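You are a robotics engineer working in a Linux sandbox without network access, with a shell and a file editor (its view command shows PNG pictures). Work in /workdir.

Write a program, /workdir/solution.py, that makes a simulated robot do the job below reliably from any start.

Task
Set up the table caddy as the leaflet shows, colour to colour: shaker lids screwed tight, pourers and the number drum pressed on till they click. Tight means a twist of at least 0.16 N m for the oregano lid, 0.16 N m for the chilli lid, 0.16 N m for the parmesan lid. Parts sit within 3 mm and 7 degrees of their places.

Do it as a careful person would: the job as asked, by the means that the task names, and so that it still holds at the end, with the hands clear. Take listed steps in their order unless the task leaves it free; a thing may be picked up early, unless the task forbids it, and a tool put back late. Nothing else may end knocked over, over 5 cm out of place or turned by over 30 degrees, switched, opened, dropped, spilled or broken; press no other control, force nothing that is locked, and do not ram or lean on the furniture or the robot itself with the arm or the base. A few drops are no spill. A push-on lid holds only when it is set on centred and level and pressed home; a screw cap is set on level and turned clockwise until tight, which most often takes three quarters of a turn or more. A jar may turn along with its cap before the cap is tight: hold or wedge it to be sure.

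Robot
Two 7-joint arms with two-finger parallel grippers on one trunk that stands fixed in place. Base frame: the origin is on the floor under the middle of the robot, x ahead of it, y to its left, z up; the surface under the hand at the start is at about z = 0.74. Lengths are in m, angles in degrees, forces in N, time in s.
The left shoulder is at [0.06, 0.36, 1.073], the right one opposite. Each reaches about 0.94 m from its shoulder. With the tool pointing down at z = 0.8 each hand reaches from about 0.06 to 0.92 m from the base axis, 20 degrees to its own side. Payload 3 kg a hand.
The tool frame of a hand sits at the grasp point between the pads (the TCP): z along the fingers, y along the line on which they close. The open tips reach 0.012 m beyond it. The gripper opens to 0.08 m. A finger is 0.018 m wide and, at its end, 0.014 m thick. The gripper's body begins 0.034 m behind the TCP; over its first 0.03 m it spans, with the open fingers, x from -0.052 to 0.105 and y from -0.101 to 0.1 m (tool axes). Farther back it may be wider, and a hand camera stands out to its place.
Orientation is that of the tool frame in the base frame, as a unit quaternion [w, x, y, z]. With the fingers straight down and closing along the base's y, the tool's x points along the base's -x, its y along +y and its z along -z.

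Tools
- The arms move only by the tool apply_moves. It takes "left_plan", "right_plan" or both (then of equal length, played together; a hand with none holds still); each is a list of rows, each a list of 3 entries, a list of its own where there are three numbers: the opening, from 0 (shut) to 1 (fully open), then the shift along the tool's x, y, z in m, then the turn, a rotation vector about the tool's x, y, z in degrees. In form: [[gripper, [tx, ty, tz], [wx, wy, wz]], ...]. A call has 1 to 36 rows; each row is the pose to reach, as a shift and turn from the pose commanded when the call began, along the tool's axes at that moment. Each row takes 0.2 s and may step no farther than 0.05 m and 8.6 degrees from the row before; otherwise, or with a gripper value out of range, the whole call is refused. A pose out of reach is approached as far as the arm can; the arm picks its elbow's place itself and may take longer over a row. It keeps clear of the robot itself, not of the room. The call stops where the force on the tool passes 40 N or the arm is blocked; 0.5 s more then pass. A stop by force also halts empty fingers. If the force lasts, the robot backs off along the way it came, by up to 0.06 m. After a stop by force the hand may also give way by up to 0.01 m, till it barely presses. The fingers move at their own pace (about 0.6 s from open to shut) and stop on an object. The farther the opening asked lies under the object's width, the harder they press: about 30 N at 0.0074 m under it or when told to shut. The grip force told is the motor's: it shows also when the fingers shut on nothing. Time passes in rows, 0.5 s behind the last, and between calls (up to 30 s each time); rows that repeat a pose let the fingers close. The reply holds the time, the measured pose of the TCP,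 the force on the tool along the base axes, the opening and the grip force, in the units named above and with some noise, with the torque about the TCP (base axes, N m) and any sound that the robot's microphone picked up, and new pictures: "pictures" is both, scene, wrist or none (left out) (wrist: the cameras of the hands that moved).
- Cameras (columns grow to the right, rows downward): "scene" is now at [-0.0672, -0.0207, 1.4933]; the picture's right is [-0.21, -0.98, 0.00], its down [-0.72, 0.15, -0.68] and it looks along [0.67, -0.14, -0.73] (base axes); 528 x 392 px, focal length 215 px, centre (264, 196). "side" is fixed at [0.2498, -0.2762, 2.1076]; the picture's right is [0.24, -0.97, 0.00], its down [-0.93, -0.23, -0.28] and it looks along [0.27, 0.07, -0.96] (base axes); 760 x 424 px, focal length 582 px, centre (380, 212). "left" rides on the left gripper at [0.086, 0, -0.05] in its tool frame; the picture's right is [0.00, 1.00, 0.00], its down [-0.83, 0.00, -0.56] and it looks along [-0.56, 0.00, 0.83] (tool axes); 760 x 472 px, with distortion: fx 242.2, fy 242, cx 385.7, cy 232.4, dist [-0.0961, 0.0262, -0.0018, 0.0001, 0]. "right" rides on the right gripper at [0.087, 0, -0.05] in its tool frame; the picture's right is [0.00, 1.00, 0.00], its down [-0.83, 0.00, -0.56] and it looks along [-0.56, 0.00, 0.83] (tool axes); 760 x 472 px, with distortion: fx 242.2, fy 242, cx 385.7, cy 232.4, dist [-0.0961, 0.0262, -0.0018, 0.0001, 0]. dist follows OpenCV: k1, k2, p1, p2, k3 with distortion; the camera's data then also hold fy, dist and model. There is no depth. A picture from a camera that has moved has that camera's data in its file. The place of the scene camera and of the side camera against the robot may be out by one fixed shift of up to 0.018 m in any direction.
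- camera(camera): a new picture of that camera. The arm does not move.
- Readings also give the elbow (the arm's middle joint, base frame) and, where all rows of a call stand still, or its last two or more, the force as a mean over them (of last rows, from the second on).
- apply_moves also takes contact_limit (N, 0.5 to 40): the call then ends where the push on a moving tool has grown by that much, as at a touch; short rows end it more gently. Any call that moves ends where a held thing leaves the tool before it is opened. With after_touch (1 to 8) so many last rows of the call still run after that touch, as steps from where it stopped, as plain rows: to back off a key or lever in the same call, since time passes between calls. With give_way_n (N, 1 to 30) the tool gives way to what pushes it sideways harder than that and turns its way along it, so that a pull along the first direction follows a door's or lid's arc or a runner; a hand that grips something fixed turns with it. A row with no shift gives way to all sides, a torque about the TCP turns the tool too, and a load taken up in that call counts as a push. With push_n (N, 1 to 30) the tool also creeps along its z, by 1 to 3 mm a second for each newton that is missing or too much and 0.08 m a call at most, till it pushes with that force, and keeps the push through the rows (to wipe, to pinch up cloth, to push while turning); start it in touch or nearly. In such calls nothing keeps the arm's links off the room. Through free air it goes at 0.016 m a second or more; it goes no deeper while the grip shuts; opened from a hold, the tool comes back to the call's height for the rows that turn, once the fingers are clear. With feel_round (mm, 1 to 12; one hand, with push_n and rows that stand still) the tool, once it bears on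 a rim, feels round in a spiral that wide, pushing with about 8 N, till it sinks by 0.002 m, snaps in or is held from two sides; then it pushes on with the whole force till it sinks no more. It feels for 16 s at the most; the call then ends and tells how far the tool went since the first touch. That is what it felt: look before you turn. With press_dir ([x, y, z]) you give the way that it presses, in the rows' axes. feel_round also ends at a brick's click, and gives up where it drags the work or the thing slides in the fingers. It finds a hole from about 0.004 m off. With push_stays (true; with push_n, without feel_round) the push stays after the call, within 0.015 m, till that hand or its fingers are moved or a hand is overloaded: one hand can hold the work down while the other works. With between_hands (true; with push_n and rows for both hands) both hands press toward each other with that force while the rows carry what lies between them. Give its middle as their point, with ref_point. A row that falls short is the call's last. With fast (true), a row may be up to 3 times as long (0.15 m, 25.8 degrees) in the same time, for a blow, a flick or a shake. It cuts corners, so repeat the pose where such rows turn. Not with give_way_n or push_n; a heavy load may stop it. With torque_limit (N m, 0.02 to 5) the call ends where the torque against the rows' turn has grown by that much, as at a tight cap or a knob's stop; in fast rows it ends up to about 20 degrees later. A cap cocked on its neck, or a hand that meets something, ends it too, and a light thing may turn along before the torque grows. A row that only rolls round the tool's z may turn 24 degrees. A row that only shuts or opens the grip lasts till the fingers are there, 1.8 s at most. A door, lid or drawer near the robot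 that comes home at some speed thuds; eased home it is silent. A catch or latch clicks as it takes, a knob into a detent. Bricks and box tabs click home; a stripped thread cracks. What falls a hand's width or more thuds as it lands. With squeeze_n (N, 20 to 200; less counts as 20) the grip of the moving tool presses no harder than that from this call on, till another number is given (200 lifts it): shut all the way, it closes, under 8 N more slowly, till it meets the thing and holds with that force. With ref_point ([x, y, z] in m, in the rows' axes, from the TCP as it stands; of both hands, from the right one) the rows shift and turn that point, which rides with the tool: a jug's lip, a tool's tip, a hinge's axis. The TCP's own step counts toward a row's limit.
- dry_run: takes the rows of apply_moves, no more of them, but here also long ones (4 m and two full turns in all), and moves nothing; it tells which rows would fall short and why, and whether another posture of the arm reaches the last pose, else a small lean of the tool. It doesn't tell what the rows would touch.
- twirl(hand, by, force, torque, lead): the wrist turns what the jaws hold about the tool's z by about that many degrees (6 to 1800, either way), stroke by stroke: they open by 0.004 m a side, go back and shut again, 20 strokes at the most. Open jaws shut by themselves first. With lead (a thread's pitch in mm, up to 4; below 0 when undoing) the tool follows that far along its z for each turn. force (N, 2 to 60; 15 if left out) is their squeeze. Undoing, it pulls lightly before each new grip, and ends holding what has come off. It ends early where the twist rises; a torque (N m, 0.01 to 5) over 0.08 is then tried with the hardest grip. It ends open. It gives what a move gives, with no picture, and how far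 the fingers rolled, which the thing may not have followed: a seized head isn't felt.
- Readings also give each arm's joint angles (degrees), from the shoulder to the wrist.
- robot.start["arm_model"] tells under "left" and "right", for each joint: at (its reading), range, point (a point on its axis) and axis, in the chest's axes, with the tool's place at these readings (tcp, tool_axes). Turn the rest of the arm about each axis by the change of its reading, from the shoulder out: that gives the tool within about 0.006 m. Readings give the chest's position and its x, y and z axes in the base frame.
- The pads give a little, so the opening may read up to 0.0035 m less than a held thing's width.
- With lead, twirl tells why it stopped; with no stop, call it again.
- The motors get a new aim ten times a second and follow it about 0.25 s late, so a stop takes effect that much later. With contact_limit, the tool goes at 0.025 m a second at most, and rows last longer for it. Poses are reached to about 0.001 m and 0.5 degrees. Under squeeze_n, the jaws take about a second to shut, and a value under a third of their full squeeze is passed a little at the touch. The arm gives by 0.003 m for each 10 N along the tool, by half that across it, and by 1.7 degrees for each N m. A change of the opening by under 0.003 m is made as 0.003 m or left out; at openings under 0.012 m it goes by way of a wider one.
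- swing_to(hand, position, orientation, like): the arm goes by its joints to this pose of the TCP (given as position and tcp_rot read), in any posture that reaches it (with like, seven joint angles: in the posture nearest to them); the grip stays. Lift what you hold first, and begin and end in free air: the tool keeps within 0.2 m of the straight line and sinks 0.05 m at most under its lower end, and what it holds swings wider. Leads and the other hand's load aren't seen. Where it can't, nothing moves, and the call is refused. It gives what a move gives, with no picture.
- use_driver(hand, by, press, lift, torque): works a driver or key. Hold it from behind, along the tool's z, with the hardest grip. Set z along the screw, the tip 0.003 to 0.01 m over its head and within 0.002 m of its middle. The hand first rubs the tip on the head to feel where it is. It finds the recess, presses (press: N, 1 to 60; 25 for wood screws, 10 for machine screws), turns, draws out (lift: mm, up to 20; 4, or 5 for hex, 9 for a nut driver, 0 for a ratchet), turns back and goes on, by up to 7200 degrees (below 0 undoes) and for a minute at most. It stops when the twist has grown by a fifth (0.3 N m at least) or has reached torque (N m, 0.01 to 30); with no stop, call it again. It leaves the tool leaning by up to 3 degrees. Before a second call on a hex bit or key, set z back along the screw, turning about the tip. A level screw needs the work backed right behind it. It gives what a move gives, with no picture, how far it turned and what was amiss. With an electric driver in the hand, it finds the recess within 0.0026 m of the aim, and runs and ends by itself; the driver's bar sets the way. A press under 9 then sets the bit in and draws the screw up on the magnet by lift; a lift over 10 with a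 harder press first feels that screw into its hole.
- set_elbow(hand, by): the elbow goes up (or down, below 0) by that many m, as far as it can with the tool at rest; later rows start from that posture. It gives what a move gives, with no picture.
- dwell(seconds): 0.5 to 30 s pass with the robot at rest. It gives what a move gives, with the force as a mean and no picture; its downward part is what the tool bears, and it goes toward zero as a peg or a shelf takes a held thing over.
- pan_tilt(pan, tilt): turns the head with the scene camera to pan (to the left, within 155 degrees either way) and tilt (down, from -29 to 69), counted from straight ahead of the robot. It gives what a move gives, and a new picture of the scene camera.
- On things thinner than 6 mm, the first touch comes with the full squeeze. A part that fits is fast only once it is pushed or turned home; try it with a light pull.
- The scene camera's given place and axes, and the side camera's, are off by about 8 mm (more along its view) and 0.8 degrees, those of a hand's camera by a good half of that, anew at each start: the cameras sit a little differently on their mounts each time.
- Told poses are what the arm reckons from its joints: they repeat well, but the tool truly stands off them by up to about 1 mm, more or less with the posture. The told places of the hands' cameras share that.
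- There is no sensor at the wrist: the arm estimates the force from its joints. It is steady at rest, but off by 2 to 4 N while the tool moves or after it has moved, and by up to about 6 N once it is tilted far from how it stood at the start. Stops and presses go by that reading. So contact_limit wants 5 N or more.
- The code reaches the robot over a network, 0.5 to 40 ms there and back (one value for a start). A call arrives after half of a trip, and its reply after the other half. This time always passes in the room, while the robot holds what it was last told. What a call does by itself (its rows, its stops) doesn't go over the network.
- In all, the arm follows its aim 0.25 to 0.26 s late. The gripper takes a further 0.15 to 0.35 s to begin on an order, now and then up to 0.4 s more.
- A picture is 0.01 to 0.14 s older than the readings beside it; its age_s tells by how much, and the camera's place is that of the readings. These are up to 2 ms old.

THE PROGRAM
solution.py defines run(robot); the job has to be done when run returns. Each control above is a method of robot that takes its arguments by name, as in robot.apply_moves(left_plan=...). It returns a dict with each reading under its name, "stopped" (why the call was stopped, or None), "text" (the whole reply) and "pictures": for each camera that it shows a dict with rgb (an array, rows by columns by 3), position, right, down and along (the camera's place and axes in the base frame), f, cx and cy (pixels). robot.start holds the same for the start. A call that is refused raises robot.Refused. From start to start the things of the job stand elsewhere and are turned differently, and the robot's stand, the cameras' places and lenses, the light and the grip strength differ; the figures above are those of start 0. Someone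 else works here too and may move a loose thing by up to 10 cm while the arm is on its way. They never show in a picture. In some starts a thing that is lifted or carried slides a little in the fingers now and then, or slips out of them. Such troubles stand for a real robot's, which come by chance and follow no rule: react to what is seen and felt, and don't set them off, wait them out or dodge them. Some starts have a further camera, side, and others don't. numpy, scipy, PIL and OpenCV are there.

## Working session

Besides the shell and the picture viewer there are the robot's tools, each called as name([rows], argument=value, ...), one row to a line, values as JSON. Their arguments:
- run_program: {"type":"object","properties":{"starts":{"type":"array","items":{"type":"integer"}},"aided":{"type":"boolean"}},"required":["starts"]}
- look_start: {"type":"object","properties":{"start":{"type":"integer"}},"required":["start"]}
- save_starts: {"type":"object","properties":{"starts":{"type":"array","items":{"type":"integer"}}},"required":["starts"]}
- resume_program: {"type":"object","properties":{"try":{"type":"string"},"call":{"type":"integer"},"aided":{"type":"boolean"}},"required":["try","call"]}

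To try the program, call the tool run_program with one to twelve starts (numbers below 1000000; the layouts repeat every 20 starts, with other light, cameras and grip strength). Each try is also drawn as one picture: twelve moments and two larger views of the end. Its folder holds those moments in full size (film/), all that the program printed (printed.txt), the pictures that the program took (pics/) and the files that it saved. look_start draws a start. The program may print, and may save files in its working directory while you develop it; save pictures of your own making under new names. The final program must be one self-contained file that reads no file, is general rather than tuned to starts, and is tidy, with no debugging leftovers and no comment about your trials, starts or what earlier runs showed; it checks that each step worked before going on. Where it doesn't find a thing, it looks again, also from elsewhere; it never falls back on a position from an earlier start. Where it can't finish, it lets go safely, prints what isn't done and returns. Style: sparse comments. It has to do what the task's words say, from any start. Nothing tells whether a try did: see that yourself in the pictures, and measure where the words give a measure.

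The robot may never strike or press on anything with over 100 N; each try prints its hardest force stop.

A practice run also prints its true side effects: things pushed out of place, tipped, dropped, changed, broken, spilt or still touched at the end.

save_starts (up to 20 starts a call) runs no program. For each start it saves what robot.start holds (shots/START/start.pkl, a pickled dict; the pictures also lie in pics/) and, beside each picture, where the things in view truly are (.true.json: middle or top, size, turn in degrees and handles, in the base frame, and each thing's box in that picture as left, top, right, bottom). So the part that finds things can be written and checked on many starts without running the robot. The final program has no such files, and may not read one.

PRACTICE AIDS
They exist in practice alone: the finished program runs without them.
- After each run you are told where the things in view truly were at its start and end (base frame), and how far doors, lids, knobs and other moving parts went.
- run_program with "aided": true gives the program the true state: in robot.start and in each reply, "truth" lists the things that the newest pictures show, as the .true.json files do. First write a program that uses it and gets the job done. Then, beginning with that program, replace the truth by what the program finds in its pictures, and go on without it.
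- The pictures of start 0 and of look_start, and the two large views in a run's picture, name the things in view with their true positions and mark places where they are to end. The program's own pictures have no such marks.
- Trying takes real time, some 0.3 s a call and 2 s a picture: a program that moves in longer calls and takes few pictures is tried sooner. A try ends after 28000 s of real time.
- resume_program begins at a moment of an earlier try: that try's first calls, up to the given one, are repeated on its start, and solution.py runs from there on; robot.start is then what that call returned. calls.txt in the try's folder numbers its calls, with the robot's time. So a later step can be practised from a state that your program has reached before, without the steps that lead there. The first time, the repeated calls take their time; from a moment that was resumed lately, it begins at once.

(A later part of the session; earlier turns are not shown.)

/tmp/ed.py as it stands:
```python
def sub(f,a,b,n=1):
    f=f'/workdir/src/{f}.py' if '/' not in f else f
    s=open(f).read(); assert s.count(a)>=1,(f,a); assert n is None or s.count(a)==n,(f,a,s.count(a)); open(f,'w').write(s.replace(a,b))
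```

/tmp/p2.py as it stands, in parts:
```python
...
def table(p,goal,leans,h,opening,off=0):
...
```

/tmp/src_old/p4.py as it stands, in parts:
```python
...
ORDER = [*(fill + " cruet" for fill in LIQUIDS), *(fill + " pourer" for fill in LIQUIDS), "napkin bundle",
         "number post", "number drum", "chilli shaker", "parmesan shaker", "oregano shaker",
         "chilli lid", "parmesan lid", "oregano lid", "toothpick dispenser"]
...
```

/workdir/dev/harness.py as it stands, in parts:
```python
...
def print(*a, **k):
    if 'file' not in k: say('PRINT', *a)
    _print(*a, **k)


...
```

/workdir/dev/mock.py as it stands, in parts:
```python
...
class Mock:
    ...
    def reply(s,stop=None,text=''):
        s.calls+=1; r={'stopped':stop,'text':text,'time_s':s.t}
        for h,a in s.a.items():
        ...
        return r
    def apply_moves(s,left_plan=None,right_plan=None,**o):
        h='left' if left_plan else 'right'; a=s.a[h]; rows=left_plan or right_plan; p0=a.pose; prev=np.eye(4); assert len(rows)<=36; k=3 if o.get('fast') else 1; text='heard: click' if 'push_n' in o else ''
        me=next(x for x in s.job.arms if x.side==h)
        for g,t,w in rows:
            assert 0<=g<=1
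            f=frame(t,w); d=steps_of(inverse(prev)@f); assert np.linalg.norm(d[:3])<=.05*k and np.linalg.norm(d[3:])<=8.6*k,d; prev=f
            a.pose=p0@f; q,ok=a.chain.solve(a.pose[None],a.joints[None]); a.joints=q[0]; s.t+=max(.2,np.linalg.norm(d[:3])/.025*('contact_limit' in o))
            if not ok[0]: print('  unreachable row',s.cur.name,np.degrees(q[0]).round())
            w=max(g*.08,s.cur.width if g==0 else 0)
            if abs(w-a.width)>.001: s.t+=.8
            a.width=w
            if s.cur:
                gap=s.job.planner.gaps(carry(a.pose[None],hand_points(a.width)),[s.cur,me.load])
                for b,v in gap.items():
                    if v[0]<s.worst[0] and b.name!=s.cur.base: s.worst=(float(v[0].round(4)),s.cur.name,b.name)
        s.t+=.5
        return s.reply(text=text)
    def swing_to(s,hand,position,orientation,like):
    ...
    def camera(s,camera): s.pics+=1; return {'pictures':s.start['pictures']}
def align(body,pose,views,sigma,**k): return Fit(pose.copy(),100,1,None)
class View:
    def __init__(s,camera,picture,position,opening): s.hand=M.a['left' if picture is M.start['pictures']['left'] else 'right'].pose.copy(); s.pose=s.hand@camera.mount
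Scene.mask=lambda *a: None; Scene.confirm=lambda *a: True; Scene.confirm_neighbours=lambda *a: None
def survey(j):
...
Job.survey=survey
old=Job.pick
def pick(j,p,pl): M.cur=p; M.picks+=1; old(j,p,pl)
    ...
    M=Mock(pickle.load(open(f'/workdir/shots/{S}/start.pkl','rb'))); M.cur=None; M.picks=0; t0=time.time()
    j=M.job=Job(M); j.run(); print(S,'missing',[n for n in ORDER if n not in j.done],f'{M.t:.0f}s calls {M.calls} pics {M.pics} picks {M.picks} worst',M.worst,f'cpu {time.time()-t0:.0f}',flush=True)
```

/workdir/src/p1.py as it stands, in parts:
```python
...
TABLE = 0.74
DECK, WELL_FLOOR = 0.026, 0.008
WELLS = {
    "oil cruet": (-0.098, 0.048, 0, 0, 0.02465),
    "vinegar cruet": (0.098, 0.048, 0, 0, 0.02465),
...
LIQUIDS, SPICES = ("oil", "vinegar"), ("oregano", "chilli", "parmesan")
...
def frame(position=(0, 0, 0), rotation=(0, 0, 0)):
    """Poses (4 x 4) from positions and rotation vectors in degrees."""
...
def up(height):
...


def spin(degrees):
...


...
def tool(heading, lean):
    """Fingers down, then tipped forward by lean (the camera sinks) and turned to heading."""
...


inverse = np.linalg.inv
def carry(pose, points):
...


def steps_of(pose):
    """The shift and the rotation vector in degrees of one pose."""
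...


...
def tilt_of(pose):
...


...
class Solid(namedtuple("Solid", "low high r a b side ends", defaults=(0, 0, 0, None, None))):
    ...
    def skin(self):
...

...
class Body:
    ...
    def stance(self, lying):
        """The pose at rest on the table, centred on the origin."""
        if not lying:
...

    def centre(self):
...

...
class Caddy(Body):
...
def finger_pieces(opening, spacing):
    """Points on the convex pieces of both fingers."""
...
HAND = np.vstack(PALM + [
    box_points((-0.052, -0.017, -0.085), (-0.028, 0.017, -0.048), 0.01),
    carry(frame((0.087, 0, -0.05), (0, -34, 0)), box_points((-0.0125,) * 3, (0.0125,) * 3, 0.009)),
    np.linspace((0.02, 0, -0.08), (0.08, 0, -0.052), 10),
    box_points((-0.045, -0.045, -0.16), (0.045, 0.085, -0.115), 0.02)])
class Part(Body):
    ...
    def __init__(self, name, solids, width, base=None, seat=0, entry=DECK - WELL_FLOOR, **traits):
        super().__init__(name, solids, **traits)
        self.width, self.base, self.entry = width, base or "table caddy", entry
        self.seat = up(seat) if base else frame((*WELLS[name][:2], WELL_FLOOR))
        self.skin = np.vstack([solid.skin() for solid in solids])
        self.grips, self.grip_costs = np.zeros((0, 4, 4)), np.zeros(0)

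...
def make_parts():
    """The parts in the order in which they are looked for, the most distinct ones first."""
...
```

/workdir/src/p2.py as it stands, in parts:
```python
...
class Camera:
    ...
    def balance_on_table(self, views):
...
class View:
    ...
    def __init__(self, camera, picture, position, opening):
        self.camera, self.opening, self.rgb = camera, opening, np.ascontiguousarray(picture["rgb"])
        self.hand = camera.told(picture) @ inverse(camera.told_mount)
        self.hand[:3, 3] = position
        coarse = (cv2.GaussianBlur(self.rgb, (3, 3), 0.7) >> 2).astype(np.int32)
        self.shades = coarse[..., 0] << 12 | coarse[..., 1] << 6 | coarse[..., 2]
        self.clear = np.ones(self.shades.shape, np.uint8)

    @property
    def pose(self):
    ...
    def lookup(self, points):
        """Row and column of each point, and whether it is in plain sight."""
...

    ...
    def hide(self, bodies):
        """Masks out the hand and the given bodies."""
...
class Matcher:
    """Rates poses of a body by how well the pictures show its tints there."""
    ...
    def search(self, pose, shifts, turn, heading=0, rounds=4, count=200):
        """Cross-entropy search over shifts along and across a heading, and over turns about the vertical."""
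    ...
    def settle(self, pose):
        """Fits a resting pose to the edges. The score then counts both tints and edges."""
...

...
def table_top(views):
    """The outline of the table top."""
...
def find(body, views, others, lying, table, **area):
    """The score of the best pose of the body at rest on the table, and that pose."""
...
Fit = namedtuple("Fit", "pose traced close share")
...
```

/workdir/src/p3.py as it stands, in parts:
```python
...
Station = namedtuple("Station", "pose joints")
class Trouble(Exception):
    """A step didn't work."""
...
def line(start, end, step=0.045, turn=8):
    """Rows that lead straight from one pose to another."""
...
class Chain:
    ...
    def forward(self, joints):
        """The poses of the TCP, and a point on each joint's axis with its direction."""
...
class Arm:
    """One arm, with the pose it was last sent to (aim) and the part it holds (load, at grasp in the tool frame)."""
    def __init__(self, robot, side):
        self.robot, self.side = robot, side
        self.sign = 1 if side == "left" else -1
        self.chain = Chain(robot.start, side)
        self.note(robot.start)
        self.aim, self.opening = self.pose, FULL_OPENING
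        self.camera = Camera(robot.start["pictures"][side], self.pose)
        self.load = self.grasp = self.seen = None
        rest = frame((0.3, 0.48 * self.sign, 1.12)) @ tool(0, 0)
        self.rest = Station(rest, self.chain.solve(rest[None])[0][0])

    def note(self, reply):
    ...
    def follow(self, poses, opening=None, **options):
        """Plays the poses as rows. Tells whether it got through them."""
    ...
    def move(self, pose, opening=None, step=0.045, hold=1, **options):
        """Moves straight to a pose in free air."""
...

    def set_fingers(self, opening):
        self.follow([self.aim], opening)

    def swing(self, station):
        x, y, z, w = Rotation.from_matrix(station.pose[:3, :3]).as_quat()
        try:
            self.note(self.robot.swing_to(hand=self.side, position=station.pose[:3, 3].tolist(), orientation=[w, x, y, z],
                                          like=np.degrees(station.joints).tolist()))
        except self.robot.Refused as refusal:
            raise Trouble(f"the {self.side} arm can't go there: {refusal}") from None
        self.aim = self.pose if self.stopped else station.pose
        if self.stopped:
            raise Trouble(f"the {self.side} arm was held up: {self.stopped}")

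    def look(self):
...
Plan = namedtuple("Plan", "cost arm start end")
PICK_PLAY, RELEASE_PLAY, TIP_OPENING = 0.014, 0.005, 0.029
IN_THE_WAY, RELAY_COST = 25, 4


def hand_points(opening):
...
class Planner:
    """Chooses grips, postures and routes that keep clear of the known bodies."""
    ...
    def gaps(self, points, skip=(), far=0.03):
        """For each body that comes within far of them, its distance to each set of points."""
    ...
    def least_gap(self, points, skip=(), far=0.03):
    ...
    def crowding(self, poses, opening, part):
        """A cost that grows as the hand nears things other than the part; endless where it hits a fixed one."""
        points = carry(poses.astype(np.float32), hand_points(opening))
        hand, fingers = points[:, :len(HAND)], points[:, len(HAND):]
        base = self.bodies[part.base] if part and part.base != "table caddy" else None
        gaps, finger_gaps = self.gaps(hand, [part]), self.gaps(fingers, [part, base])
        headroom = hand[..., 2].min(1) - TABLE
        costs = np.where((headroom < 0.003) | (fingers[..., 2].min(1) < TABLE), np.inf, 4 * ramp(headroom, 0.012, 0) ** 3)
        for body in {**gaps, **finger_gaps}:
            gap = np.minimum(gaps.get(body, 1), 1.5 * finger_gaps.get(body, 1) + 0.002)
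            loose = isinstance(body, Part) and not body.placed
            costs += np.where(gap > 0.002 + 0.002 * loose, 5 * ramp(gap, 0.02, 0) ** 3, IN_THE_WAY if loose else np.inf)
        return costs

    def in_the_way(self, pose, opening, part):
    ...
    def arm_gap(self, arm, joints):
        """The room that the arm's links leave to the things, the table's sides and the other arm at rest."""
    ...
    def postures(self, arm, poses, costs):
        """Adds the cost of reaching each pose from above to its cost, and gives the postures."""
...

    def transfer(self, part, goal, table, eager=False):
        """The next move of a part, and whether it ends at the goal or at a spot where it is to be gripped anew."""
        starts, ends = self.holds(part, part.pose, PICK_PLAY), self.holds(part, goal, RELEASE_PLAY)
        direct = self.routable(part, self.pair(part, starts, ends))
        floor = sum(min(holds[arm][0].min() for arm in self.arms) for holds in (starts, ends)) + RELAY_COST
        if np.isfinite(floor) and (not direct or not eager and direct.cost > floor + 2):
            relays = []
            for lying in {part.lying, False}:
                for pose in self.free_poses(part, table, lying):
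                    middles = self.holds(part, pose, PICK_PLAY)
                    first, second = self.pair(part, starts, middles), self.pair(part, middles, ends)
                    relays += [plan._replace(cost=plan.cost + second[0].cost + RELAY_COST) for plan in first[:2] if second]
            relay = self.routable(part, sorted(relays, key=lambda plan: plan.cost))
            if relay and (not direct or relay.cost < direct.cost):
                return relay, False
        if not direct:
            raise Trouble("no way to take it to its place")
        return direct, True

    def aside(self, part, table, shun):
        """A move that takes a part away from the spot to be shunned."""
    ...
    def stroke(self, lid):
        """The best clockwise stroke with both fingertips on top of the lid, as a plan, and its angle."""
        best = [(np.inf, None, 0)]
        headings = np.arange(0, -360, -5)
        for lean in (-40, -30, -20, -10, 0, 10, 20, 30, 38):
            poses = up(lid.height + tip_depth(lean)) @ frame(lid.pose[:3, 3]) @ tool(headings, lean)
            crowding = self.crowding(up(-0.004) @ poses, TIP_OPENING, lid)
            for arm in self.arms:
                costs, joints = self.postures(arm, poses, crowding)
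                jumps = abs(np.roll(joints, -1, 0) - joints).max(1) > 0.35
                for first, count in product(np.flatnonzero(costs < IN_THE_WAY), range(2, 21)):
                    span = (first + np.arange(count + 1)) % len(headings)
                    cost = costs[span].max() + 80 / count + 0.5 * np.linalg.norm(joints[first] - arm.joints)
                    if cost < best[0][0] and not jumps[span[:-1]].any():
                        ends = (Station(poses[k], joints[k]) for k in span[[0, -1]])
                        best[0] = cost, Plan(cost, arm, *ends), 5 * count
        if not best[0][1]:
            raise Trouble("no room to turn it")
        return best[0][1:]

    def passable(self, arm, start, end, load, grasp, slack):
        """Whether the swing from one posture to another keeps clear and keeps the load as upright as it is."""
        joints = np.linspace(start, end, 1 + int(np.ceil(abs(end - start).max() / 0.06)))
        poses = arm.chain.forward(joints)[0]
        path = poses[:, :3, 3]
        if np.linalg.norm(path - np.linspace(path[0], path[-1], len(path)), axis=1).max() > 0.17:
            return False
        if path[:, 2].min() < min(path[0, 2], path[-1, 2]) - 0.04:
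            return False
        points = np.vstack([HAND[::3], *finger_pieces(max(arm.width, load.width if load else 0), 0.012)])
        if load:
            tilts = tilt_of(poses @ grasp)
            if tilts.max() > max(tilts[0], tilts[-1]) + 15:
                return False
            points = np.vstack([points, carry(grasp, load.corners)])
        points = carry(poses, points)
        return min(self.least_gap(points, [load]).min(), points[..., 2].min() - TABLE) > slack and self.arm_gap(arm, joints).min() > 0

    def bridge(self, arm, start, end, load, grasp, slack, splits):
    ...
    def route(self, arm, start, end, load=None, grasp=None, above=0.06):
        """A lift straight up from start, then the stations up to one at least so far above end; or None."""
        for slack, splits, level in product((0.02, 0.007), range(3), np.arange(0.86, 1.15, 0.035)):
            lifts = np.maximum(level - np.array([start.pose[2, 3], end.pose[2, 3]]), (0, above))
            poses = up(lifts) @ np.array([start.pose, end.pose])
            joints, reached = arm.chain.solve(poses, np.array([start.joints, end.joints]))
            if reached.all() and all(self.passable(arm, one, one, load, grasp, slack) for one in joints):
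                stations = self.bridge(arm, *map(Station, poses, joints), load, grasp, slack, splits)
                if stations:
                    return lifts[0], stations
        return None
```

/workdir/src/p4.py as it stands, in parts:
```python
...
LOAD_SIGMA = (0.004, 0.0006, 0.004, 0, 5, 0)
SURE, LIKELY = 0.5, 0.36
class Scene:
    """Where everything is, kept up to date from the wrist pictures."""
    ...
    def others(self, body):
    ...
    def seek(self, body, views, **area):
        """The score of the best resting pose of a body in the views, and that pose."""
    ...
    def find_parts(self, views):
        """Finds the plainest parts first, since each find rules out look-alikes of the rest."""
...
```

View /workdir/v/a.png

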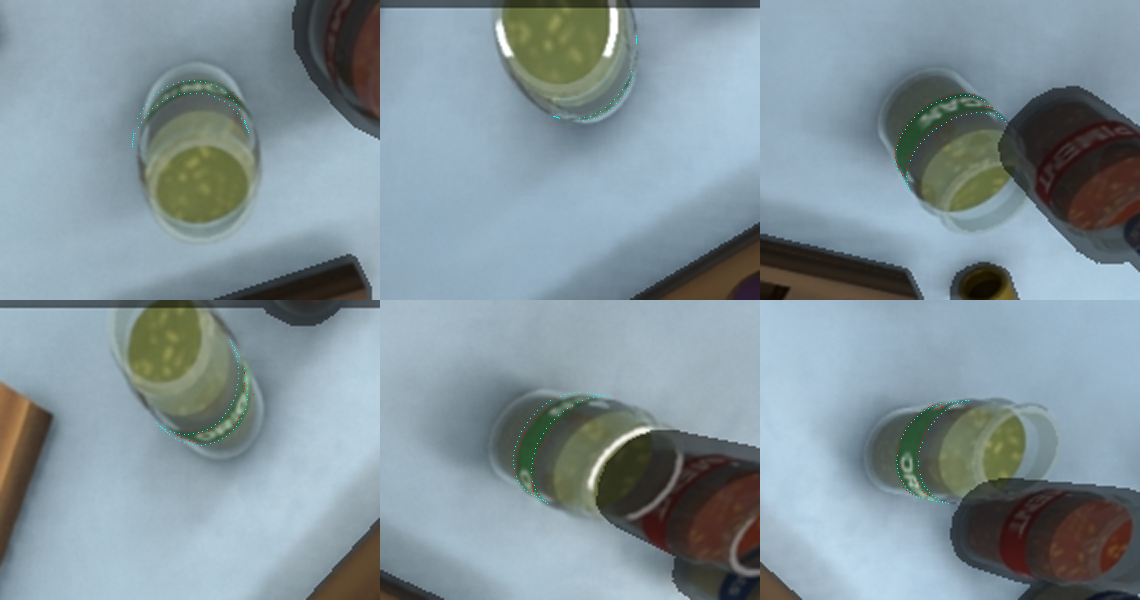

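```bash
cd /workdir && python3 - <<'E'
exec(open('/tmp/ed.py').read())
sub('p3','''    def swing(self, station):
        x, y, z, w = Rotation.from_matrix(station.pose[:3, :3]).as_quat()
        try:
            self.note(self.robot.swing_to(hand=self.side, position=station.pose[:3, 3].tolist(), orientation=[w, x, y, z],
                                          like=np.degrees(station.joints).tolist()))
        except self.robot.Refused as refusal:
            raise Trouble(f"the {self.side} arm can't go there: {refusal}") from None
        self.aim''','''    def swing(self, station, splits=3):
        """Goes by the joints to a station; a swing that is refused is tried in halves."""
        x, y, z, w = Rotation.from_matrix(station.pose[:3, :3]).as_quat()
        try:
            self.note(self.robot.swing_to(hand=self.side, position=station.pose[:3, 3].tolist(),
                                          orientation=[w, x, y, z], like=np.degrees(station.joints).tolist()))
        except self.robot.Refused as refusal:
            if not splits:
                raise Trouble(f"the {self.side} arm can't go there: {refusal}") from None
            joints = (self.joints + station.joints) / 2
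            self.swing(Station(self.chain.forward(joints[None])[0][0], joints), splits - 1)
            self.swing(station, splits - 1)
            return
        self.aim''')
sub('p3','''        self.load = self.grasp = self.seen = None
''','''        self.load = self.grasp = self.seen = self.origin = None
''')
sub('p3','''    def set_fingers(self, opening):
        self.follow([self.aim], opening)
''','''    def rise(self, height, **options):
        self.move(up(height) @ self.aim, **options)

    def push(self, poses, force):
        """Plays the poses while pushing down, and takes the height that this leads to as its aim."""
        if self.follow(poses, push_n=force, press_dir=(-self.aim[2, :3]).tolist()):
            self.aim = up(self.pose[2, 3] - self.aim[2, 3]) @ self.aim

    def set_fingers(self, opening):
        self.follow([self.aim], opening)

    def holds_load(self):
        return abs(self.width - self.load.width) < 0.008
''')
sub('p3','''        base = self.bodies[part.base] if part and part.base != "table caddy" else None
''','''        base = self.bodies.get(part.base) if part and part.base != "table caddy" else None
''')
sub('p3','''        """The best clockwise stroke with both fingertips on top of the lid, as a plan, and its angle."""
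        best = [(np.inf, None, 0)]
''','''        """The best clockwise stroke with both fingertips on top of the lid, as a plan, and its angle."""
        best, angle = Plan(np.inf, None, None, None), 0
''')
sub('p3','''                    if cost < best[0][0] and not jumps[span[:-1]].any():
                        ends = (Station(poses[k], joints[k]) for k in span[[0, -1]])
                        best[0] = cost, Plan(cost, arm, *ends), 5 * count
        if not best[0][1]:
            raise Trouble("no room to turn it")
        return best[0][1:]
''','''                    if cost < best.cost and not jumps[span[:-1]].any():
                        best, angle = Plan(cost, arm, *(Station(poses[k], joints[k]) for k in span[[0, -1]])), 5 * count
        return best, angle

    def shortest_stroke(self, pose):
        """The angle of the shortest stroke that a lid would allow if the caddy were set up at this pose."""
        bodies = {body.name: body for body in (Caddy(), self.bodies["leaflet"], *make_parts().values())}
        bodies["table caddy"].pose = pose
        for part in map(bodies.get, ORDER):
            part.pose, part.placed = bodies[part.base].pose @ part.seat, True
        trial = Planner(self.arms, bodies)
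        return min(trial.stroke(bodies[fill + " lid"])[1] for fill in SPICES)

    def caddy_move(self):
        """A short pull at the caddy's rim that makes room for turning the lids; None if it would gain little."""
        caddy = self.bodies["table caddy"]
        now = self.shortest_stroke(caddy.pose)
        if now >= 35:
            return None
        grips = frame(RIM) @ tool(*np.array(list(product((0, 180), (-20, 0, 20)))).T)
        plans = []
        for turn in (0, -12, 12, -24, 24):
            goal = frame((-0.044, 0, 0)) @ caddy.pose @ spin(turn)
            gain = min(self.shortest_stroke(goal), 45) - now
            ends = [pose @ grips for pose in (caddy.pose, goal)]
            for arm in self.arms if gain > 5 else []:
                (cost_a, joints_a), (cost_b, joints_b) = (
                    self.postures(arm, poses, self.crowding(poses, RIM_WIDTH + PICK_PLAY, caddy)) for poses in ends)
                costs = cost_a + cost_b + 2 * abs(joints_a - joints_b).max(1) + abs(turn) / 8 - gain
                plans += [Plan(costs[k], arm, Station(ends[0][k], joints_a[k]), Station(ends[1][k], joints_b[k]))
                          for k in np.flatnonzero(np.isfinite(costs))]
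        return min(plans, key=lambda plan: plan.cost, default=None)

    def outline_of(self, arm, load, grasp):
        """Points on the hand and on what it holds, in the tool frame."""
        points = [HAND[::3], *finger_pieces(max(arm.width, load.width if load else 0), 0.012)]
        return np.vstack(points + [carry(grasp, load.skin)] if load else points)
''')
sub('p3','''        points = np.vstack([HAND[::3], *finger_pieces(max(arm.width, load.width if load else 0), 0.012)])
        if load:
            tilts = tilt_of(poses @ grasp)
            if tilts.max() > max(tilts[0], tilts[-1]) + 15:
                return False
            points = np.vstack([points, carry(grasp, load.corners)])
        points = carry(poses, points)
        return min(self.least_gap(points, [load]).min(), points[..., 2].min() - TABLE) > slack and self.arm_gap(arm, joints).min() > 0
''','''        if load:
            tilts = tilt_of(poses @ grasp)
            if tilts.max() > max(tilts[0], tilts[-1]) + 15:
                return False
        points = carry(poses, self.outline_of(arm, load, grasp))
        gap = min(self.least_gap(points, [load]).min(), points[..., 2].min() - TABLE)
        return gap > slack and self.arm_gap(arm, joints).min() > 0
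''')
sub('p3','''        for slack, splits, level in product((0.02, 0.007), range(3), np.arange(0.86, 1.15, 0.035)):
            lifts = np.maximum(level - np.array([start.pose[2, 3], end.pose[2, 3]]), (0, above))
            poses = up(lifts) @ np.array([start.pose, end.pose])
''','''        ends = np.array([start.pose, end.pose])
        lowest = carry(ends, self.outline_of(arm, load, grasp))[..., 2].min(1) - TABLE
        for slack, splits, floor in product((0.02, 0.007), range(3), FLOORS):
            lifts = np.maximum(floor - lowest, (0, above))
            poses = up(lifts) @ ends
''')
sub('p3','''IN_THE_WAY, RELAY_COST = 25, 4
''','''IN_THE_WAY, RELAY_COST = 25, 4
FLOORS = (0.17, 0.2, 0.24, 0.14, 0.29, 0.11, 0.08, 0.05)  # heights to pass over the table at, the safest first
''')
sub('p1','''DECK, WELL_FLOOR = 0.026, 0.008
''','''DECK, WELL_FLOOR = 0.026, 0.008
RIM, RIM_WIDTH = (0, 0.0782, 0.025), 0.0116
''')
E
cat >> src/p4.py <<'E'

    def goal(self, part):
        return self.bodies[part.base].pose @ part.seat

    def shift(self, body, pose):
        """Moves a body along with all that sits on it."""
        for part in self.parts.values():
            if part.placed and part.base == body.name:
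                self.shift(part, pose @ inverse(body.pose) @ part.pose)
        body.pose = pose

    def mask(self, body, views):
        """Hides whatever may stand in front of the body. Gives the share of it that stays in sight."""
        corners = carry(body.pose, body.key.corners())
        for view in views:
            eye = view.pose[:3, 3]
            reach = np.linalg.norm(body.centre() - eye) + body.radius
            view.hide([other for other in self.others(body)
                       if np.linalg.norm(other.centre() - eye) < reach and not (body.placed and other.name == body.base)
                       and carry(other.pose, other.corners)[:, 2].max() > corners[:, 2].min() + 0.004])
        return max(view.lookup(corners)[2].mean() for view in views)

    def measure(self, body, views, sigma, **options):
        self.mask(body, views)
        return align(body, body.pose, views, sigma, **options)

    def confirm(self, part, views, least_sight=0.4):
        """Checks a loose part's place, and finds it nearby if it has been moved. False if it is gone."""
        if self.mask(part, views) < least_sight:
            return True
        found = Matcher(part, views, part.stance(tilt_of(part.pose) > 45)).settle(part.pose)
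        if found[0] < SURE:
            other = self.seek(part, views, centre=part.centre()[:2], reach=(0.15, 0.15))
            found = other if other[0] > max(found[0] + 0.1, LIKELY + 0.05) else found
        if found[0] > LIKELY - 0.04:
            part.pose = found[1]
        return part.pose is found[1]

    def confirm_around(self, part, views):
        """Checks the places of the loose parts near this one."""
        for other in self.others(part):
            if isinstance(other, Part) and not other.placed and np.linalg.norm(other.centre() - part.centre()) < 0.25:
                self.confirm(other, views, 0.8)

    def track_caddy(self, views):
        """Follows small moves of the caddy."""
        fit = self.measure(self.caddy, views, (0.001, 0.001, 0.0005, 0, 0, 0.3))
        if fit.traced > 60 and fit.share < 0.7:
            wide = self.measure(self.caddy, views, (0.008, 0.008, 0.0005, 0, 0, 3), reaches=(16, 10, 6, 3, 2))
            if wide.share > 0.7 and wide.close > fit.close + 40:
                fit = wide
        if fit.share > 0.5:
            fit.pose[2, 3] = np.clip(fit.pose[2, 3], TABLE - 0.001, TABLE + 0.001)
            self.shift(self.caddy, fit.pose)
        elif fit.traced > 100 and fit.share < 0.35:
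            raise Trouble("the caddy isn't where it was")

    def track_base(self, part, views):
        self.track_caddy(views)
        base = self.bodies[part.base]
        if base is not self.caddy:
            sigma = (0.0002, 0.0002, 0, 0.5, 0.5, 0) if base.kind == "post" else (0.0005, 0.0005, 0, 0, 0, 0)
            fit = self.measure(base, views, sigma, reaches=(4, 2))
            if fit.share > 0.4:
                base.pose = fit.pose

    def load_in_view(self, arm, view, guess, reaches):
        """Where the view shows the held part, in the tool frame."""
        arm.load.pose = view.hand @ guess
        fit = self.measure(arm.load, [view], LOAD_SIGMA, pivot=view.hand, reaches=reaches)
        return fit._replace(pose=inverse(view.hand) @ fit.pose)

    def track_load(self, arm, view):
        """Follows a slide of the held part by comparing the view with the one from when it was gripped."""
        part = arm.load
        fit = self.load_in_view(arm, view, arm.seen.pose, (3, 2))
        if fit.share < 0.8 * arm.seen.share:
            wide = self.load_in_view(arm, view, arm.seen.pose, (16, 10, 6, 3, 2))
            if wide.share > fit.share + 0.2:
                fit = wide
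        grasp = fit.pose @ inverse(arm.seen.pose) @ arm.grasp
        moved = np.linalg.norm(carry(grasp, part.corners) - carry(arm.grasp, part.corners), axis=1).max()
        if moved > 0.0015 and fit.share > 0.7 * arm.seen.share:
            arm.grasp, arm.seen = grasp, fit
        part.pose = view.hand @ arm.grasp


# ---------------------------------------------------------------- the job

THREAD_TURN, THREAD_PITCH = 540, 0.003


class Outdated(Trouble):
    """Things aren't where they were when the move was planned."""


def probes(spacing):
    """Offsets on a hexagonal grid, the likeliest first; the cameras judge x less well than y."""
    grid = np.array([(i + j / 2, j * 0.866, 0) for i in range(-5, 6) for j in range(-3, 4)])
    return spacing * grid[np.argsort(np.hypot(grid[:, 0] + 0.01, 1.4 * grid[:, 1]))][:19]


class Job:
    def __init__(self, robot):
        self.robot = robot
        self.arms = [Arm(robot, "right"), Arm(robot, "left")]
        self.scene = Scene()
        self.planner = Planner(self.arms, self.scene.bodies)
        self.done = set()

    # Getting about

    def travel(self, arm, end, above=0.06):
        """Takes the hand over the things to a pose straight above end."""
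        for other in self.arms if end is not arm.rest else []:
            if other is not arm:
                self.park(other)
        route = self.planner.route(arm, Station(arm.pose, arm.joints), end, arm.load, arm.grasp, above)
        if not route:
            raise Trouble("no clear route")
        lift, stations = route
        if lift > 0.003:
            arm.rise(lift, hold=0)
        for station in stations:
            if arm.load and not arm.holds_load():
                raise Trouble("it slipped out of the fingers")
            arm.swing(station)

    def park(self, arm):
        if np.linalg.norm(arm.pose[:3, 3] - arm.rest.pose[:3, 3]) > 0.04:
            self.travel(arm, arm.rest, 0)

    def look_from(self, arm, poses):
        """A list with the view from the easiest of these poses; empty if none can be reached."""
        costs, joints = self.planner.postures(arm, poses, self.planner.crowding(poses, arm.opening, None))
        for k in np.argsort(costs + 0.2 * np.linalg.norm(joints - arm.joints, axis=1))[:3]:
            station = Station(poses[k], joints[k])
            if costs[k] < IN_THE_WAY and self.planner.route(arm, Station(arm.pose, arm.joints), station, above=0):
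                self.travel(arm, station, 0)
                return [arm.look()]
        return []

    def look_at(self, arm, spot, headings, lean, distance):
        focus = carry(arm.camera.mount, np.array([[0, 0, distance]]))[0]
        return self.look_from(arm, frame(spot) @ tool(headings, lean) @ frame(-focus))

    def look_down_on(self, spot, headings=np.arange(-90, 91, 30)):
        for arm in sorted(self.arms, key=lambda arm: -arm.sign * spot[1]):
            views = self.look_at(arm, spot, headings, 0, 0.33)
            if views:
                return views
        return []

    # Finding things

    def survey(self):
        """Finds the caddy, calibrates each wrist camera on it, and then finds the parts."""
        scene, caddy, views = self.scene, self.scene.caddy, []
        self.arms[1].swing(self.arms[1].rest)
        for arm in self.arms:
            side, wide, close = arm.sign, [], []
            for x, y, z, heading, lean in ((0.4, 0.3, 1.05, 0, 0), (0.58, 0.08, 1.08, 0, -10), (0.66, 0.38, 1.06, -60, 0)):
                wide += self.look_from(arm, frame([(x, y * side, z)]) @ tool(heading * side, lean))
            arm.camera.balance_on_table(wide)
            views += wide
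            scene.table = table_top(views)
            if caddy.pose is None:
                self.find_caddy(views)
            self.find_leaflet(views)
            for heading, lean, distance in ((-30, -15, 0.27), (-100, -10, 0.28), (40, 0, 0.29), (-30, 15, 0.34)):
                close += self.look_at(arm, caddy.centre(), np.array([0, -12, 12]) + heading * side, lean, distance)
            fit = align(caddy, caddy.pose, close, (0.01, 0.01, 0.001, 0, 0, 3), reaches=(14, 10, 6, 3, 2),
                        mount=(0.006,) * 3 + (0.6,) * 3)
            caddy.pose = up(TABLE - fit.pose[2, 3]) @ fit.pose
            views += close
        self.find_leaflet(views)
        scene.find_parts(views)
        for part in scene.parts.values():
            if part.pose is None:
                self.hunt(part)

    def find_caddy(self, views):
        """Finds the caddy, with whatever sits in it, in these views or else in further ones."""
        scene, caddy = self.scene, self.scene.caddy
        loose = [body for body in scene.others(caddy) if not body.placed]
        for spot in ((0.6, 0, TABLE), (0.6, -0.2, TABLE), (0.6, 0.2, TABLE), None):
            pose = find(caddy, views, loose, False, scene.table)[1]
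            if pose is not None:
                last = pose if caddy.pose is None else caddy.pose
                caddy.pose = last
                scene.shift(caddy, pose)
                fit = scene.measure(caddy, views, (0.01, 0.01, 0, 0, 0, 3), reaches=(14, 10, 6, 3))
                scene.shift(caddy, fit.pose if fit.share > 0.2 else last)
                if fit.share > 0.2:
                    return
            if spot:
                views = views + self.look_from(self.arms[0], frame([np.add(spot, (0, 0, 0.33))]) @ tool(0, -10))
        raise Trouble("the caddy can't be found")

    def check_caddy(self):
        """Looks at the caddy from above and makes sure of its place."""
        views = self.look_down_on(self.scene.caddy.centre())
        try:
            self.scene.track_caddy(views)
        except Trouble:
            self.find_caddy(views)
            self.scene.track_caddy(self.look_down_on(self.scene.caddy.centre()))
        return views

    def find_leaflet(self, views):
        leaflet, caddy = self.scene.leaflet, self.scene.caddy
        for view in views:
            view.hide([caddy])
        behind = frame(caddy.pose[:3, 3] + (0.33, 0, 0), (0, 0, -90))
        leaflet.pose = Matcher(leaflet, views, leaflet.stance(False)).search(behind, (0.1, 0.1), 12, rounds=7)

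    def hunt(self, part):
        """Looks for a part from one place after another, beginning where it was last thought to be."""
        spots = [(x, y, TABLE) for x in (0.42, 0.68) for y in (-0.42, -0.15, 0.1, 0.35)]
        if part.pose is not None:
            last = np.r_[part.centre()[:2], TABLE]
            spots = [last] + sorted(spots, key=lambda spot: np.linalg.norm(spot - last))
        part.pose, views, best = None, [], (LIKELY, None)
        for spot in spots:
            views = views[-2:] + self.look_down_on(spot)
            if views:
                best = max(best, self.scene.seek(part, views), key=lambda item: item[0])
            if best[0] > SURE:
                break
        part.pose = best[1]

    # Handling

    def pick(self, part, plan):
        arm, scene = plan.arm, self.scene
        planned, grip = part.pose, inverse(part.pose) @ plan.start.pose
        lying = tilt_of(planned) > 45
        opening = part.width + PICK_PLAY
        clear = carry(planned, part.key.corners() if lying else part.corners)[:, 2].max() + 0.02 - plan.start.pose[2, 3]
        self.travel(arm, plan.start, clear + 0.05)
        views = []
        for low in (False, True):
            if low:
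                arm.set_fingers(opening)
                arm.move(up(clear) @ part.pose @ grip)
            views.append(arm.look())
            if not scene.confirm(part, views[-1:]):
                self.hunt(part)
                raise Outdated()
            scene.confirm_around(part, views[-1:])
            moved = np.linalg.norm(carry(part.pose, part.corners) - carry(planned, part.corners), axis=1).max()
            if moved > 0.03 or self.planner.in_the_way(part.pose @ grip, opening, part):
                raise Outdated()
        sigma = (0.002, 0.002, 0.0005, 0, 0, 2 * (lying or part.turns > 0))
        fit = scene.measure(part, views, sigma, pivot=frame(part.centre()), reaches=(4, 2))
        part.pose = fit.pose if fit.share > 0.35 else part.pose
        part.pose = up(planned[2, 3] - part.pose[2, 3]) @ part.pose
        target = part.pose @ grip
        if np.linalg.norm((target - arm.aim)[:2, 3]) > 0.003:
            arm.move(up(clear) @ target, hold=0)
        arm.move(target, step=0.005, contact_limit=12)
        arm.set_fingers(0)
        arm.move(arm.aim)
        if abs(arm.width - part.width) > 0.005:
            arm.set_fingers(opening)
            raise Trouble("the fingers didn't close on it")
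        arm.origin = plan.start._replace(pose=target), part.pose
        self.take_over(arm, part, grip)

    def take_over(self, arm, part, grip):
        """Works out how the part sits between the fingers that have just closed on it."""
        view = arm.look()
        held = inverse(view.hand) @ part.pose
        held[:3] = Rotation.align_vectors([(0, 1, 0)], [held[:3, :3] @ grip[:3, 1]])[0].as_matrix() @ held[:3]
        held[1, 3] -= (held @ grip)[1, 3]
        part.pose = view.hand @ held
        fit = self.scene.measure(part, [view], (0.0005, 0.0005, 0.0003, 0, 0, 0), reaches=(4, 2))
        arm.load, arm.grasp = part, inverse(view.hand) @ fit.pose
        arm.seen = self.scene.load_in_view(arm, view, arm.grasp, (3, 2))
        arm.seen = self.scene.load_in_view(arm, view, arm.seen.pose, (3, 2))

    def check_load(self, arm):
        """Makes sure that the part is still held, and gives the view that shows how."""
        if not arm.holds_load():
            raise Trouble("it slipped out of the fingers")
        view = arm.look()
        self.scene.track_load(arm, view)
        return view

    def hand_for(self, arm, pose, near):
        """The hand's pose that brings the held part to pose, turned about its axis to come closest to near."""
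        wish = inverse(pose) @ near @ arm.grasp
        angle = np.degrees(np.arctan2(wish[1, 0] - wish[0, 1], wish[0, 0] + wish[1, 1]))
        if arm.load.turns:
            angle = round(angle * arm.load.turns / 360) * 360 / arm.load.turns
        return pose @ spin(angle) @ inverse(arm.grasp)

    def lower(self, arm, target):
        """Goes down toward target, and a little past it, till it touches. Gives the hand's height over target."""
        goal = up(-0.01) @ target
        arm.follow(line(arm.aim, goal, 0.003) + [goal], contact_limit=7)
        height = arm.pose[2, 3] - target[2, 3]
        arm.aim = up(height) @ target
        return height

    def release(self, arm, play):
        part = arm.load
        part.pose = arm.pose @ arm.grasp
        arm.load = arm.grasp = None
        arm.set_fingers(part.width + play)
        return max(0, carry(part.pose, part.corners)[:, 2].max() - arm.pose[2, 3]) + 0.025

    def set_down(self, arm, station, pose):
        """Puts the held part on the table."""
        part = arm.load
        self.travel(arm, station)
        self.check_load(arm)
        target = self.hand_for(arm, pose, station.pose)
        arm.move(up(0.012) @ target, hold=0)
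        self.lower(arm, target)
        clear = self.release(arm, PICK_PLAY)
        part.pose = pose
        arm.rise(clear)

    def seat(self, plan):
        """Puts the held part into or onto its base, trying neighbouring spots where it lands on the rim."""
        arm, part, scene = plan.arm, plan.arm.load, self.scene
        self.travel(arm, plan.end, part.entry + 0.05)
        views = [self.check_load(arm)]
        scene.track_caddy(views)
        arm.move(up(part.entry + 0.012) @ self.hand_for(arm, scene.goal(part), plan.end.pose))
        for offset in probes(0.001 if part.kind == "post" else 0.0014):
            scene.track_base(part, views + [self.check_load(arm)])
            views = []
            target = self.hand_for(arm, scene.goal(part), plan.end.pose)
            across = target[:3, 1] * (1, 1, 0)
            target = frame(offset[0] * np.cross((0, 0, 1), across) + offset[1] * across) @ target
            arm.move(up(part.entry + 0.004) @ target, hold=0)
            height = self.lower(arm, target)
            if not -0.006 < height < part.entry + 0.006:
                raise Trouble(f"the {part.base} isn't where it was")
            if height < part.entry - 0.003 and self.press_home(arm, target):
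                break
            arm.move(up(part.entry + 0.01) @ target)
        else:
            raise Trouble("it won't go in")
        clear = self.release(arm, RELEASE_PLAY)
        part.pose, part.placed = scene.goal(part), True
        scene.caddy.empty.discard(part.name)
        arm.rise(clear)

    def press_home(self, arm, target):
        """Pushes a part that has entered its place the rest of the way. Tells whether it got there."""
        if arm.load.kind in ("pourer", "drum"):
            for force in (26, 30):
                if not arm.clicked:
                    arm.push([arm.aim] * 8, force)
            return arm.clicked
        if arm.pose[2, 3] - target[2, 3] > 0.003:
            arm.push([arm.aim] * 6, 12)
        return arm.pose[2, 3] - target[2, 3] < 0.45 * arm.load.entry

    def screw(self, lid):
        """Turns the lid with the fingertips on its top; their push keeps the shaker from turning along."""
        plan, angle = self.planner.stroke(lid)
        if not angle:
            raise Trouble("no room to turn it")
        arm, offset = plan.arm, frame(-lid.pose[:3, 3]) @ plan.start.pose
        self.travel(arm, plan.start, 0.05)
        arm.set_fingers(TIP_OPENING)
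        views = [arm.look()]
        self.scene.track_caddy(views)
        fit = self.scene.measure(lid, views, (0.001, 0.001, 0, 0, 0, 0), reaches=(4, 2))
        lid.pose = fit.pose if fit.share > 0.35 else lid.pose
        axis = frame(lid.pose[:3, 3])
        start = axis @ offset
        arm.move(up(0.003) @ start)
        arm.push([arm.aim] * 6, 30)
        heights, span, tight = [arm.pose[2, 3]], int(np.ceil(120 / angle)), False
        while not tight and len(heights) * angle < 3 * THREAD_TURN:
            end = up(arm.aim[2, 3] - start[2, 3]) @ axis @ spin(-angle) @ offset
            arm.push([arm.aim] * 3 + line(arm.aim, end) + [end], 30)
            heights.append(arm.pose[2, 3])
            arm.rise(0.016, step=0.008)
            above = up(arm.aim[2, 3] - start[2, 3]) @ start
            arm.follow(line(arm.aim, above, turn=24) + [above, up(-0.013) @ above], fast=True)
            tight = (len(heights) - 1) * angle > THREAD_TURN + 60 and heights[-1 - span] - heights[-1] < 0.00045
        sink = heights[0] - heights[-1]
        lid.pose = up(-sink) @ lid.pose
        arm.rise(0.03)
        if not tight or abs(heights[-1] - start[2, 3] + THREAD_PITCH * THREAD_TURN / 360) > 0.004 or sink < 0.002:
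            lid.placed = False
            raise Trouble("it didn't screw down")

    # The steps of the job

    def clear_away(self, part, shun):
        plan = self.planner.aside(part, self.scene.table, shun)
        rest = plan.end.pose @ inverse(plan.start.pose) @ part.pose
        self.pick(part, plan)
        self.set_down(plan.arm, plan.end, rest)
        raise Outdated()

    def make_room(self):
        """Draws the empty caddy a little nearer if the hands would lack room at its far side."""
        caddy, plan = self.scene.caddy, self.planner.caddy_move()
        if not plan:
            return
        arm, grip, opening = plan.arm, inverse(caddy.pose) @ plan.start.pose, RIM_WIDTH + PICK_PLAY
        goal = plan.end.pose @ inverse(grip)
        swept = self.planner.gaps(carry(np.array(line(caddy.pose, goal, 0.01)), caddy.key.skin()), [caddy])
        blockers = [body for body, gap in swept.items() if gap.min() < 0.004 and isinstance(body, Part)]
        for station in (plan.start, plan.end):
            blockers += self.planner.in_the_way(station.pose, opening, caddy)
        if blockers:
            self.clear_away(blockers[0], plan.end.pose[:3, 3])
        self.travel(arm, plan.start, 0.08)
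        arm.set_fingers(opening)
        self.scene.track_caddy([arm.look()])
        arm.move(up(0.02) @ caddy.pose @ grip, hold=0)
        arm.move(caddy.pose @ grip, step=0.005, contact_limit=12)
        arm.set_fingers(0)
        arm.follow(line(arm.aim, plan.end.pose, 0.005, 3))
        caddy.pose = goal
        arm.set_fingers(opening)
        arm.rise(0.06)
        self.check_caddy()

    def install(self, part):
        """Takes the part to its place, by way of the table if it has to be gripped anew."""
        scene = self.scene
        if not part.placed:
            if part.pose is None:
                self.hunt(part)
            if part.pose is None:
                raise Trouble("it can't be found")
            plan, final = self.planner.transfer(part, scene.goal(part), scene.table)
            for station, play in ((plan.start, PICK_PLAY), (plan.end, RELEASE_PLAY)):
                for blocker in self.planner.in_the_way(station.pose, part.width + play, part):
                    self.clear_away(blocker, station.pose[:3, 3])
            rest = plan.end.pose @ inverse(plan.start.pose) @ part.pose
            self.pick(part, plan)
            if not final:
                self.set_down(plan.arm, plan.end, rest)
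                part.relayed = True
                raise Outdated()
            self.seat(plan)
        if part.kind == "lid":
            self.screw(part)
        self.done.add(part.name)

    def let_go(self, arm):
        """Frees a hand: what it holds goes back to where it came from, or else straight down."""
        part = arm.load
        if part and arm.holds_load():
            try:
                self.set_down(arm, *arm.origin)
            except Trouble:
                if arm.load and arm.holds_load():
                    drop = carry(arm.pose @ arm.grasp, part.corners)[:, 2].min() - TABLE
                    self.lower(arm, up(-drop) @ arm.aim)
                    arm.rise(self.release(arm, PICK_PLAY))
        if arm.load:
            self.release(arm, PICK_PLAY)

    def attempt(self, name, step, *arguments):
        """Runs a step till it works. After a failure, it frees the hands and looks again."""
        failures, failed = 0, False
        for _ in range(14):
            try:
                if failed:
                    for arm in self.arms:
                        self.let_go(arm)
                    self.check_caddy()
                    failed = False
                if failures < 4:
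                    step(*arguments)
                return
            except Outdated:
                pass
            except (Trouble, self.robot.Refused) as trouble:
                print(f"{name}: {trouble}")
                failures, failed = failures + 1, True

    def run(self):
        self.survey()
        self.attempt("table caddy", self.make_room)
        for part in map(self.scene.parts.get, ORDER * 2):
            if part.name not in self.done and part.base in (self.scene.caddy.name, *self.done):
                self.attempt(part.name, self.install, part)

    def finish(self):
        for step, arm in product((self.let_go, self.park), self.arms):
            try:
                step(arm)
            except (Trouble, self.robot.Refused) as trouble:
                print(f"{arm.side} arm: {trouble}")


def run(robot):
    job = Job(robot)
    try:
        job.run()
    except (Trouble, robot.Refused) as trouble:
        print(f"Stopped: {trouble}")
    finally:
        job.finish()
    missing = [name for name in ORDER if name not in job.done]
    print("Not done: " + ", ".join(missing) if missing else "The caddy is set up.")
E
python3 - <<'E'
exec(open('/tmp/ed.py').read())
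sub('p3','def transfer(self, part, goal, table, eager=False):','def transfer(self, part, goal, table):')
sub('p3','not direct or not eager and direct.cost','not direct or not part.relayed and direct.cost')
sub('p1','''        self.width, self.base, self.entry = width, base or "table caddy", entry
''','''        self.width, self.base, self.entry, self.relayed = width, base or "table caddy", entry, False
''')
sub('p2','''        self.clear = np.ones(self.shades.shape, np.uint8)
''','''        self.clear = np.ones(self.shades.shape, np.uint8)
        self.hide([])
''')
sub('dev/mock.py','return Fit(pose.copy(),100,1,None)','return Fit(pose.copy(),100,100,1)')
sub('dev/mock.py',"Scene.confirm_neighbours=lambda *a: None","Scene.confirm_around=lambda *a: None")
sub('dev/mock.py',"""            a.pose=p0@f; q,ok""","""            if 'contact_limit' in o and me.load and (p0@f)[2,3]<s.floor: s.t+=1; return s.reply(stop='touch')
            a.pose=p0@f
            if 'push_n' in o and g>0: a.pose=up(-min(.0045,max(0,s.turn)/540*.0045)-.003*(s.turn<0)+s.sunk)@a.pose
            q,ok""")
sub('dev/mock.py',"""        s.t+=.5
""","""        s.t+=.5
""")
E
grep -n "on\b" src/p4.py | grep "\.on" 
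```

```text
(no output)
```

```bash
cd /workdir && python3 - <<'E'
exec(open('/tmp/ed.py').read())
sub('p3','''        return abs(self.width - self.load.width) < 0.008
''','''        return self.load is not None and self.width > 0.004
''')
sub('p4','''        if not arm.holds_load():
            raise Trouble("it slipped out of the fingers")
        view = arm.look()''','''        if abs(arm.width - arm.load.width) > 0.008:
            raise Trouble("it slipped")
        view = arm.look()''')
sub('p4','''                raise Trouble("it slipped out of the fingers")
            arm.swing''','''                raise Trouble("it slipped")
            arm.swing''')
sub('p4','''        self.travel(arm, station)
        self.check_load(arm)
''','''        self.travel(arm, station)
        if not arm.holds_load():
            raise Trouble("it slipped")
        self.scene.track_load(arm, arm.look())
''')
s=open('src/p4.py').read(); a=s.index('    def let_go(self, arm):'); b=s.index('    def run(self):')
s=s[:a]+'''    def let_go(self, arm):
        """Puts what a hand holds back where it came from, or else straight down."""
        try:
            if arm.holds_load():
                self.set_down(arm, *arm.origin)
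        except Trouble:
            if arm.holds_load():
                drop = carry(arm.pose @ arm.grasp, arm.load.corners)[:, 2].min() - TABLE
                self.lower(arm, up(-drop) @ arm.aim)
                arm.rise(self.release(arm, PICK_PLAY))

    def recover(self):
        """Frees the hands, and looks for the caddy and for what they have lost."""
        for arm in self.arms:
            self.let_go(arm)
            lost = arm.load
            if lost:
                self.release(arm, PICK_PLAY)
                self.hunt(lost)
        self.check_caddy()

    def attempt(self, name, step, *arguments):
        """Runs a step till it works, or has failed four times."""
        failures, failed = 0, any(arm.load for arm in self.arms)
        for _ in range(14):
            try:
                if failed:
                    self.recover()
                    failed = False
                if failures < 4:
                    step(*arguments)
                return
            except Outdated:
                pass
            except (Trouble, self.robot.Refused) as trouble:
                print(f"{name}: {trouble}")
                failures, failed = failures + 1, True

'''+s[b:]
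open('src/p4.py','w').write(s)
sub('dev/mock.py',"""            if 'contact_limit' in o and me.load and (p0@f)[2,3]<s.floor: s.t+=1; return s.reply(stop='touch')
            a.pose=p0@f
            if 'push_n' in o and g>0: a.pose=up(-min(.0045,max(0,s.turn)/540*.0045)-.003*(s.turn<0)+s.sunk)@a.pose
            q,ok""","""            a.pose=p0@f; q,ok""")
sub('dev/mock.py',"""        s.t+=.5
""","""        s.t+=.5
        if 'push_n' in o and rows[-1][0]>0:
            ang=np.linalg.norm(rows[-1][2])
            if ang<1: s.z0=a.pose[2,3]-.003; s.turn=0
            s.turn+=ang; a.pose[2,3]=s.z0-min(s.turn,540)/360*.003
""")
sub('dev/mock.py',"old=Job.pick","""def lower(j,arm,target): arm.move(target); return 0
Job.lower=lower
oldc=Job.make_room
def make_room(j):
    M.cur=j.scene.caddy; M.cur.width=RIM_WIDTH; before=M.cur.pose.copy(); oldc(j)
    if not np.allclose(before,M.cur.pose): print('  caddy moved',steps_of(M.cur.pose)-steps_of(before))
Job.make_room=make_room
old=Job.pick""")
sub('dev/mock.py',"def __init__(s,camera,picture,position,opening): s.hand","def hide(s,b): pass\n    def __init__(s,camera,picture,position,opening): s.hand")
sub('dev/mock.py',"j.run(); print","j.run(); j.finish(); print")
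E
(timeout 550 python3 dev/mock.py 11 16 8 13 12 0 1 2 3 4 2>&1 | uniq | cut -c1-200 | head -40 > /tmp/a.txt) & timeout 550 python3 dev/mock.py 5 6 7 9 10 14 15 17 18 19 2>&1 | uniq | cut -c1-200 | head -40; wait; cat /tmp/a.txt
```

```text
5 missing [] 490s calls 315 pics 73 picks 14 worst (0.00430000014603138, 'parmesan shaker', 'chilli shaker') cpu 10
6 missing [] 497s calls 317 pics 73 picks 14 worst (0.006500000134110451, 'napkin bundle', 'vinegar pourer') cpu 7
7 missing [] 479s calls 311 pics 73 picks 14 worst (0.006500000134110451, 'napkin bundle', 'vinegar pourer') cpu 9
9 missing [] 508s calls 330 pics 77 picks 15 worst (0.006500000134110451, 'napkin bundle', 'vinegar pourer') cpu 8
10 missing [] 485s calls 315 pics 77 picks 15 worst (0.0024999999441206455, 'napkin bundle', 'vinegar pourer') cpu 8
14 missing [] 499s calls 318 pics 73 picks 14 worst (0.0044999998062849045, 'parmesan shaker', 'chilli shaker') cpu 7
15 missing [] 520s calls 334 pics 77 picks 15 worst (0.0044999998062849045, 'parmesan shaker', 'chilli shaker') cpu 15
17 missing [] 499s calls 321 pics 73 picks 14 worst (0.0024999999441206455, 'napkin bundle', 'vinegar pourer') cpu 14
18 missing [] 510s calls 325 pics 77 picks 15 worst (0.006599999964237213, 'napkin bundle', 'oil pourer') cpu 16
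19 missing [] 481s calls 308 pics 73 picks 14 worst (0.006500000134110451, 'napkin bundle', 'oil pourer') cpu 14
  caddy moved [ -0.044   0.     -0.      0.     -0.    -12.   ]
number post: no way to take it to its place
11 missing ['number post', 'number drum'] 466s calls 287 pics 73 picks 12 worst (0.006599999964237213, 'napkin bundle', 'oil pourer') cpu 12
  caddy moved [ -0.044  -0.     -0.     -0.      0.    -24.   ]
number post: no way to take it to its place
16 missing ['number post', 'number drum'] 477s calls 295 pics 77 picks 13 worst (0.004100000020116568, 'table caddy', 'number post') cpu 17
oregano shaker: no clear route
8 missing ['oregano shaker', 'oregano lid'] 441s calls 290 pics 74 picks 21 worst (0.0, 'vinegar pourer', 'table caddy') cpu 13
vinegar cruet: no clear route
13 missing [] 504s calls 323 pics 81 picks 19 worst (0.007300000172108412, 'chilli shaker', 'oregano shaker') cpu 13
12 missing [] 497s calls 320 pics 73 picks 14 worst (0.0024999999441206455, 'parmesan shaker', 'chilli shaker') cpu 11
0 missing [] 490s calls 310 pics 73 picks 14 worst (0.006599999964237213, 'napkin bundle', 'oil pourer') cpu 13
1 missing [] 514s calls 329 pics 77 picks 15 worst (0.006300000008195639, 'chilli lid', 'oregano lid') cpu 13
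2 missing [] 496s calls 324 pics 77 picks 15 worst (0.006599999964237213, 'napkin bundle', 'oil pourer') cpu 13
3 missing [] 477s calls 310 pics 73 picks 14 worst (0.0024999999441206455, 'napkin bundle', 'vinegar pourer') cpu 12
4 missing [] 491s calls 316 pics 73 picks 14 worst (0.00430000014603138, 'oil pourer', 'parmesan shaker') cpu 12
```

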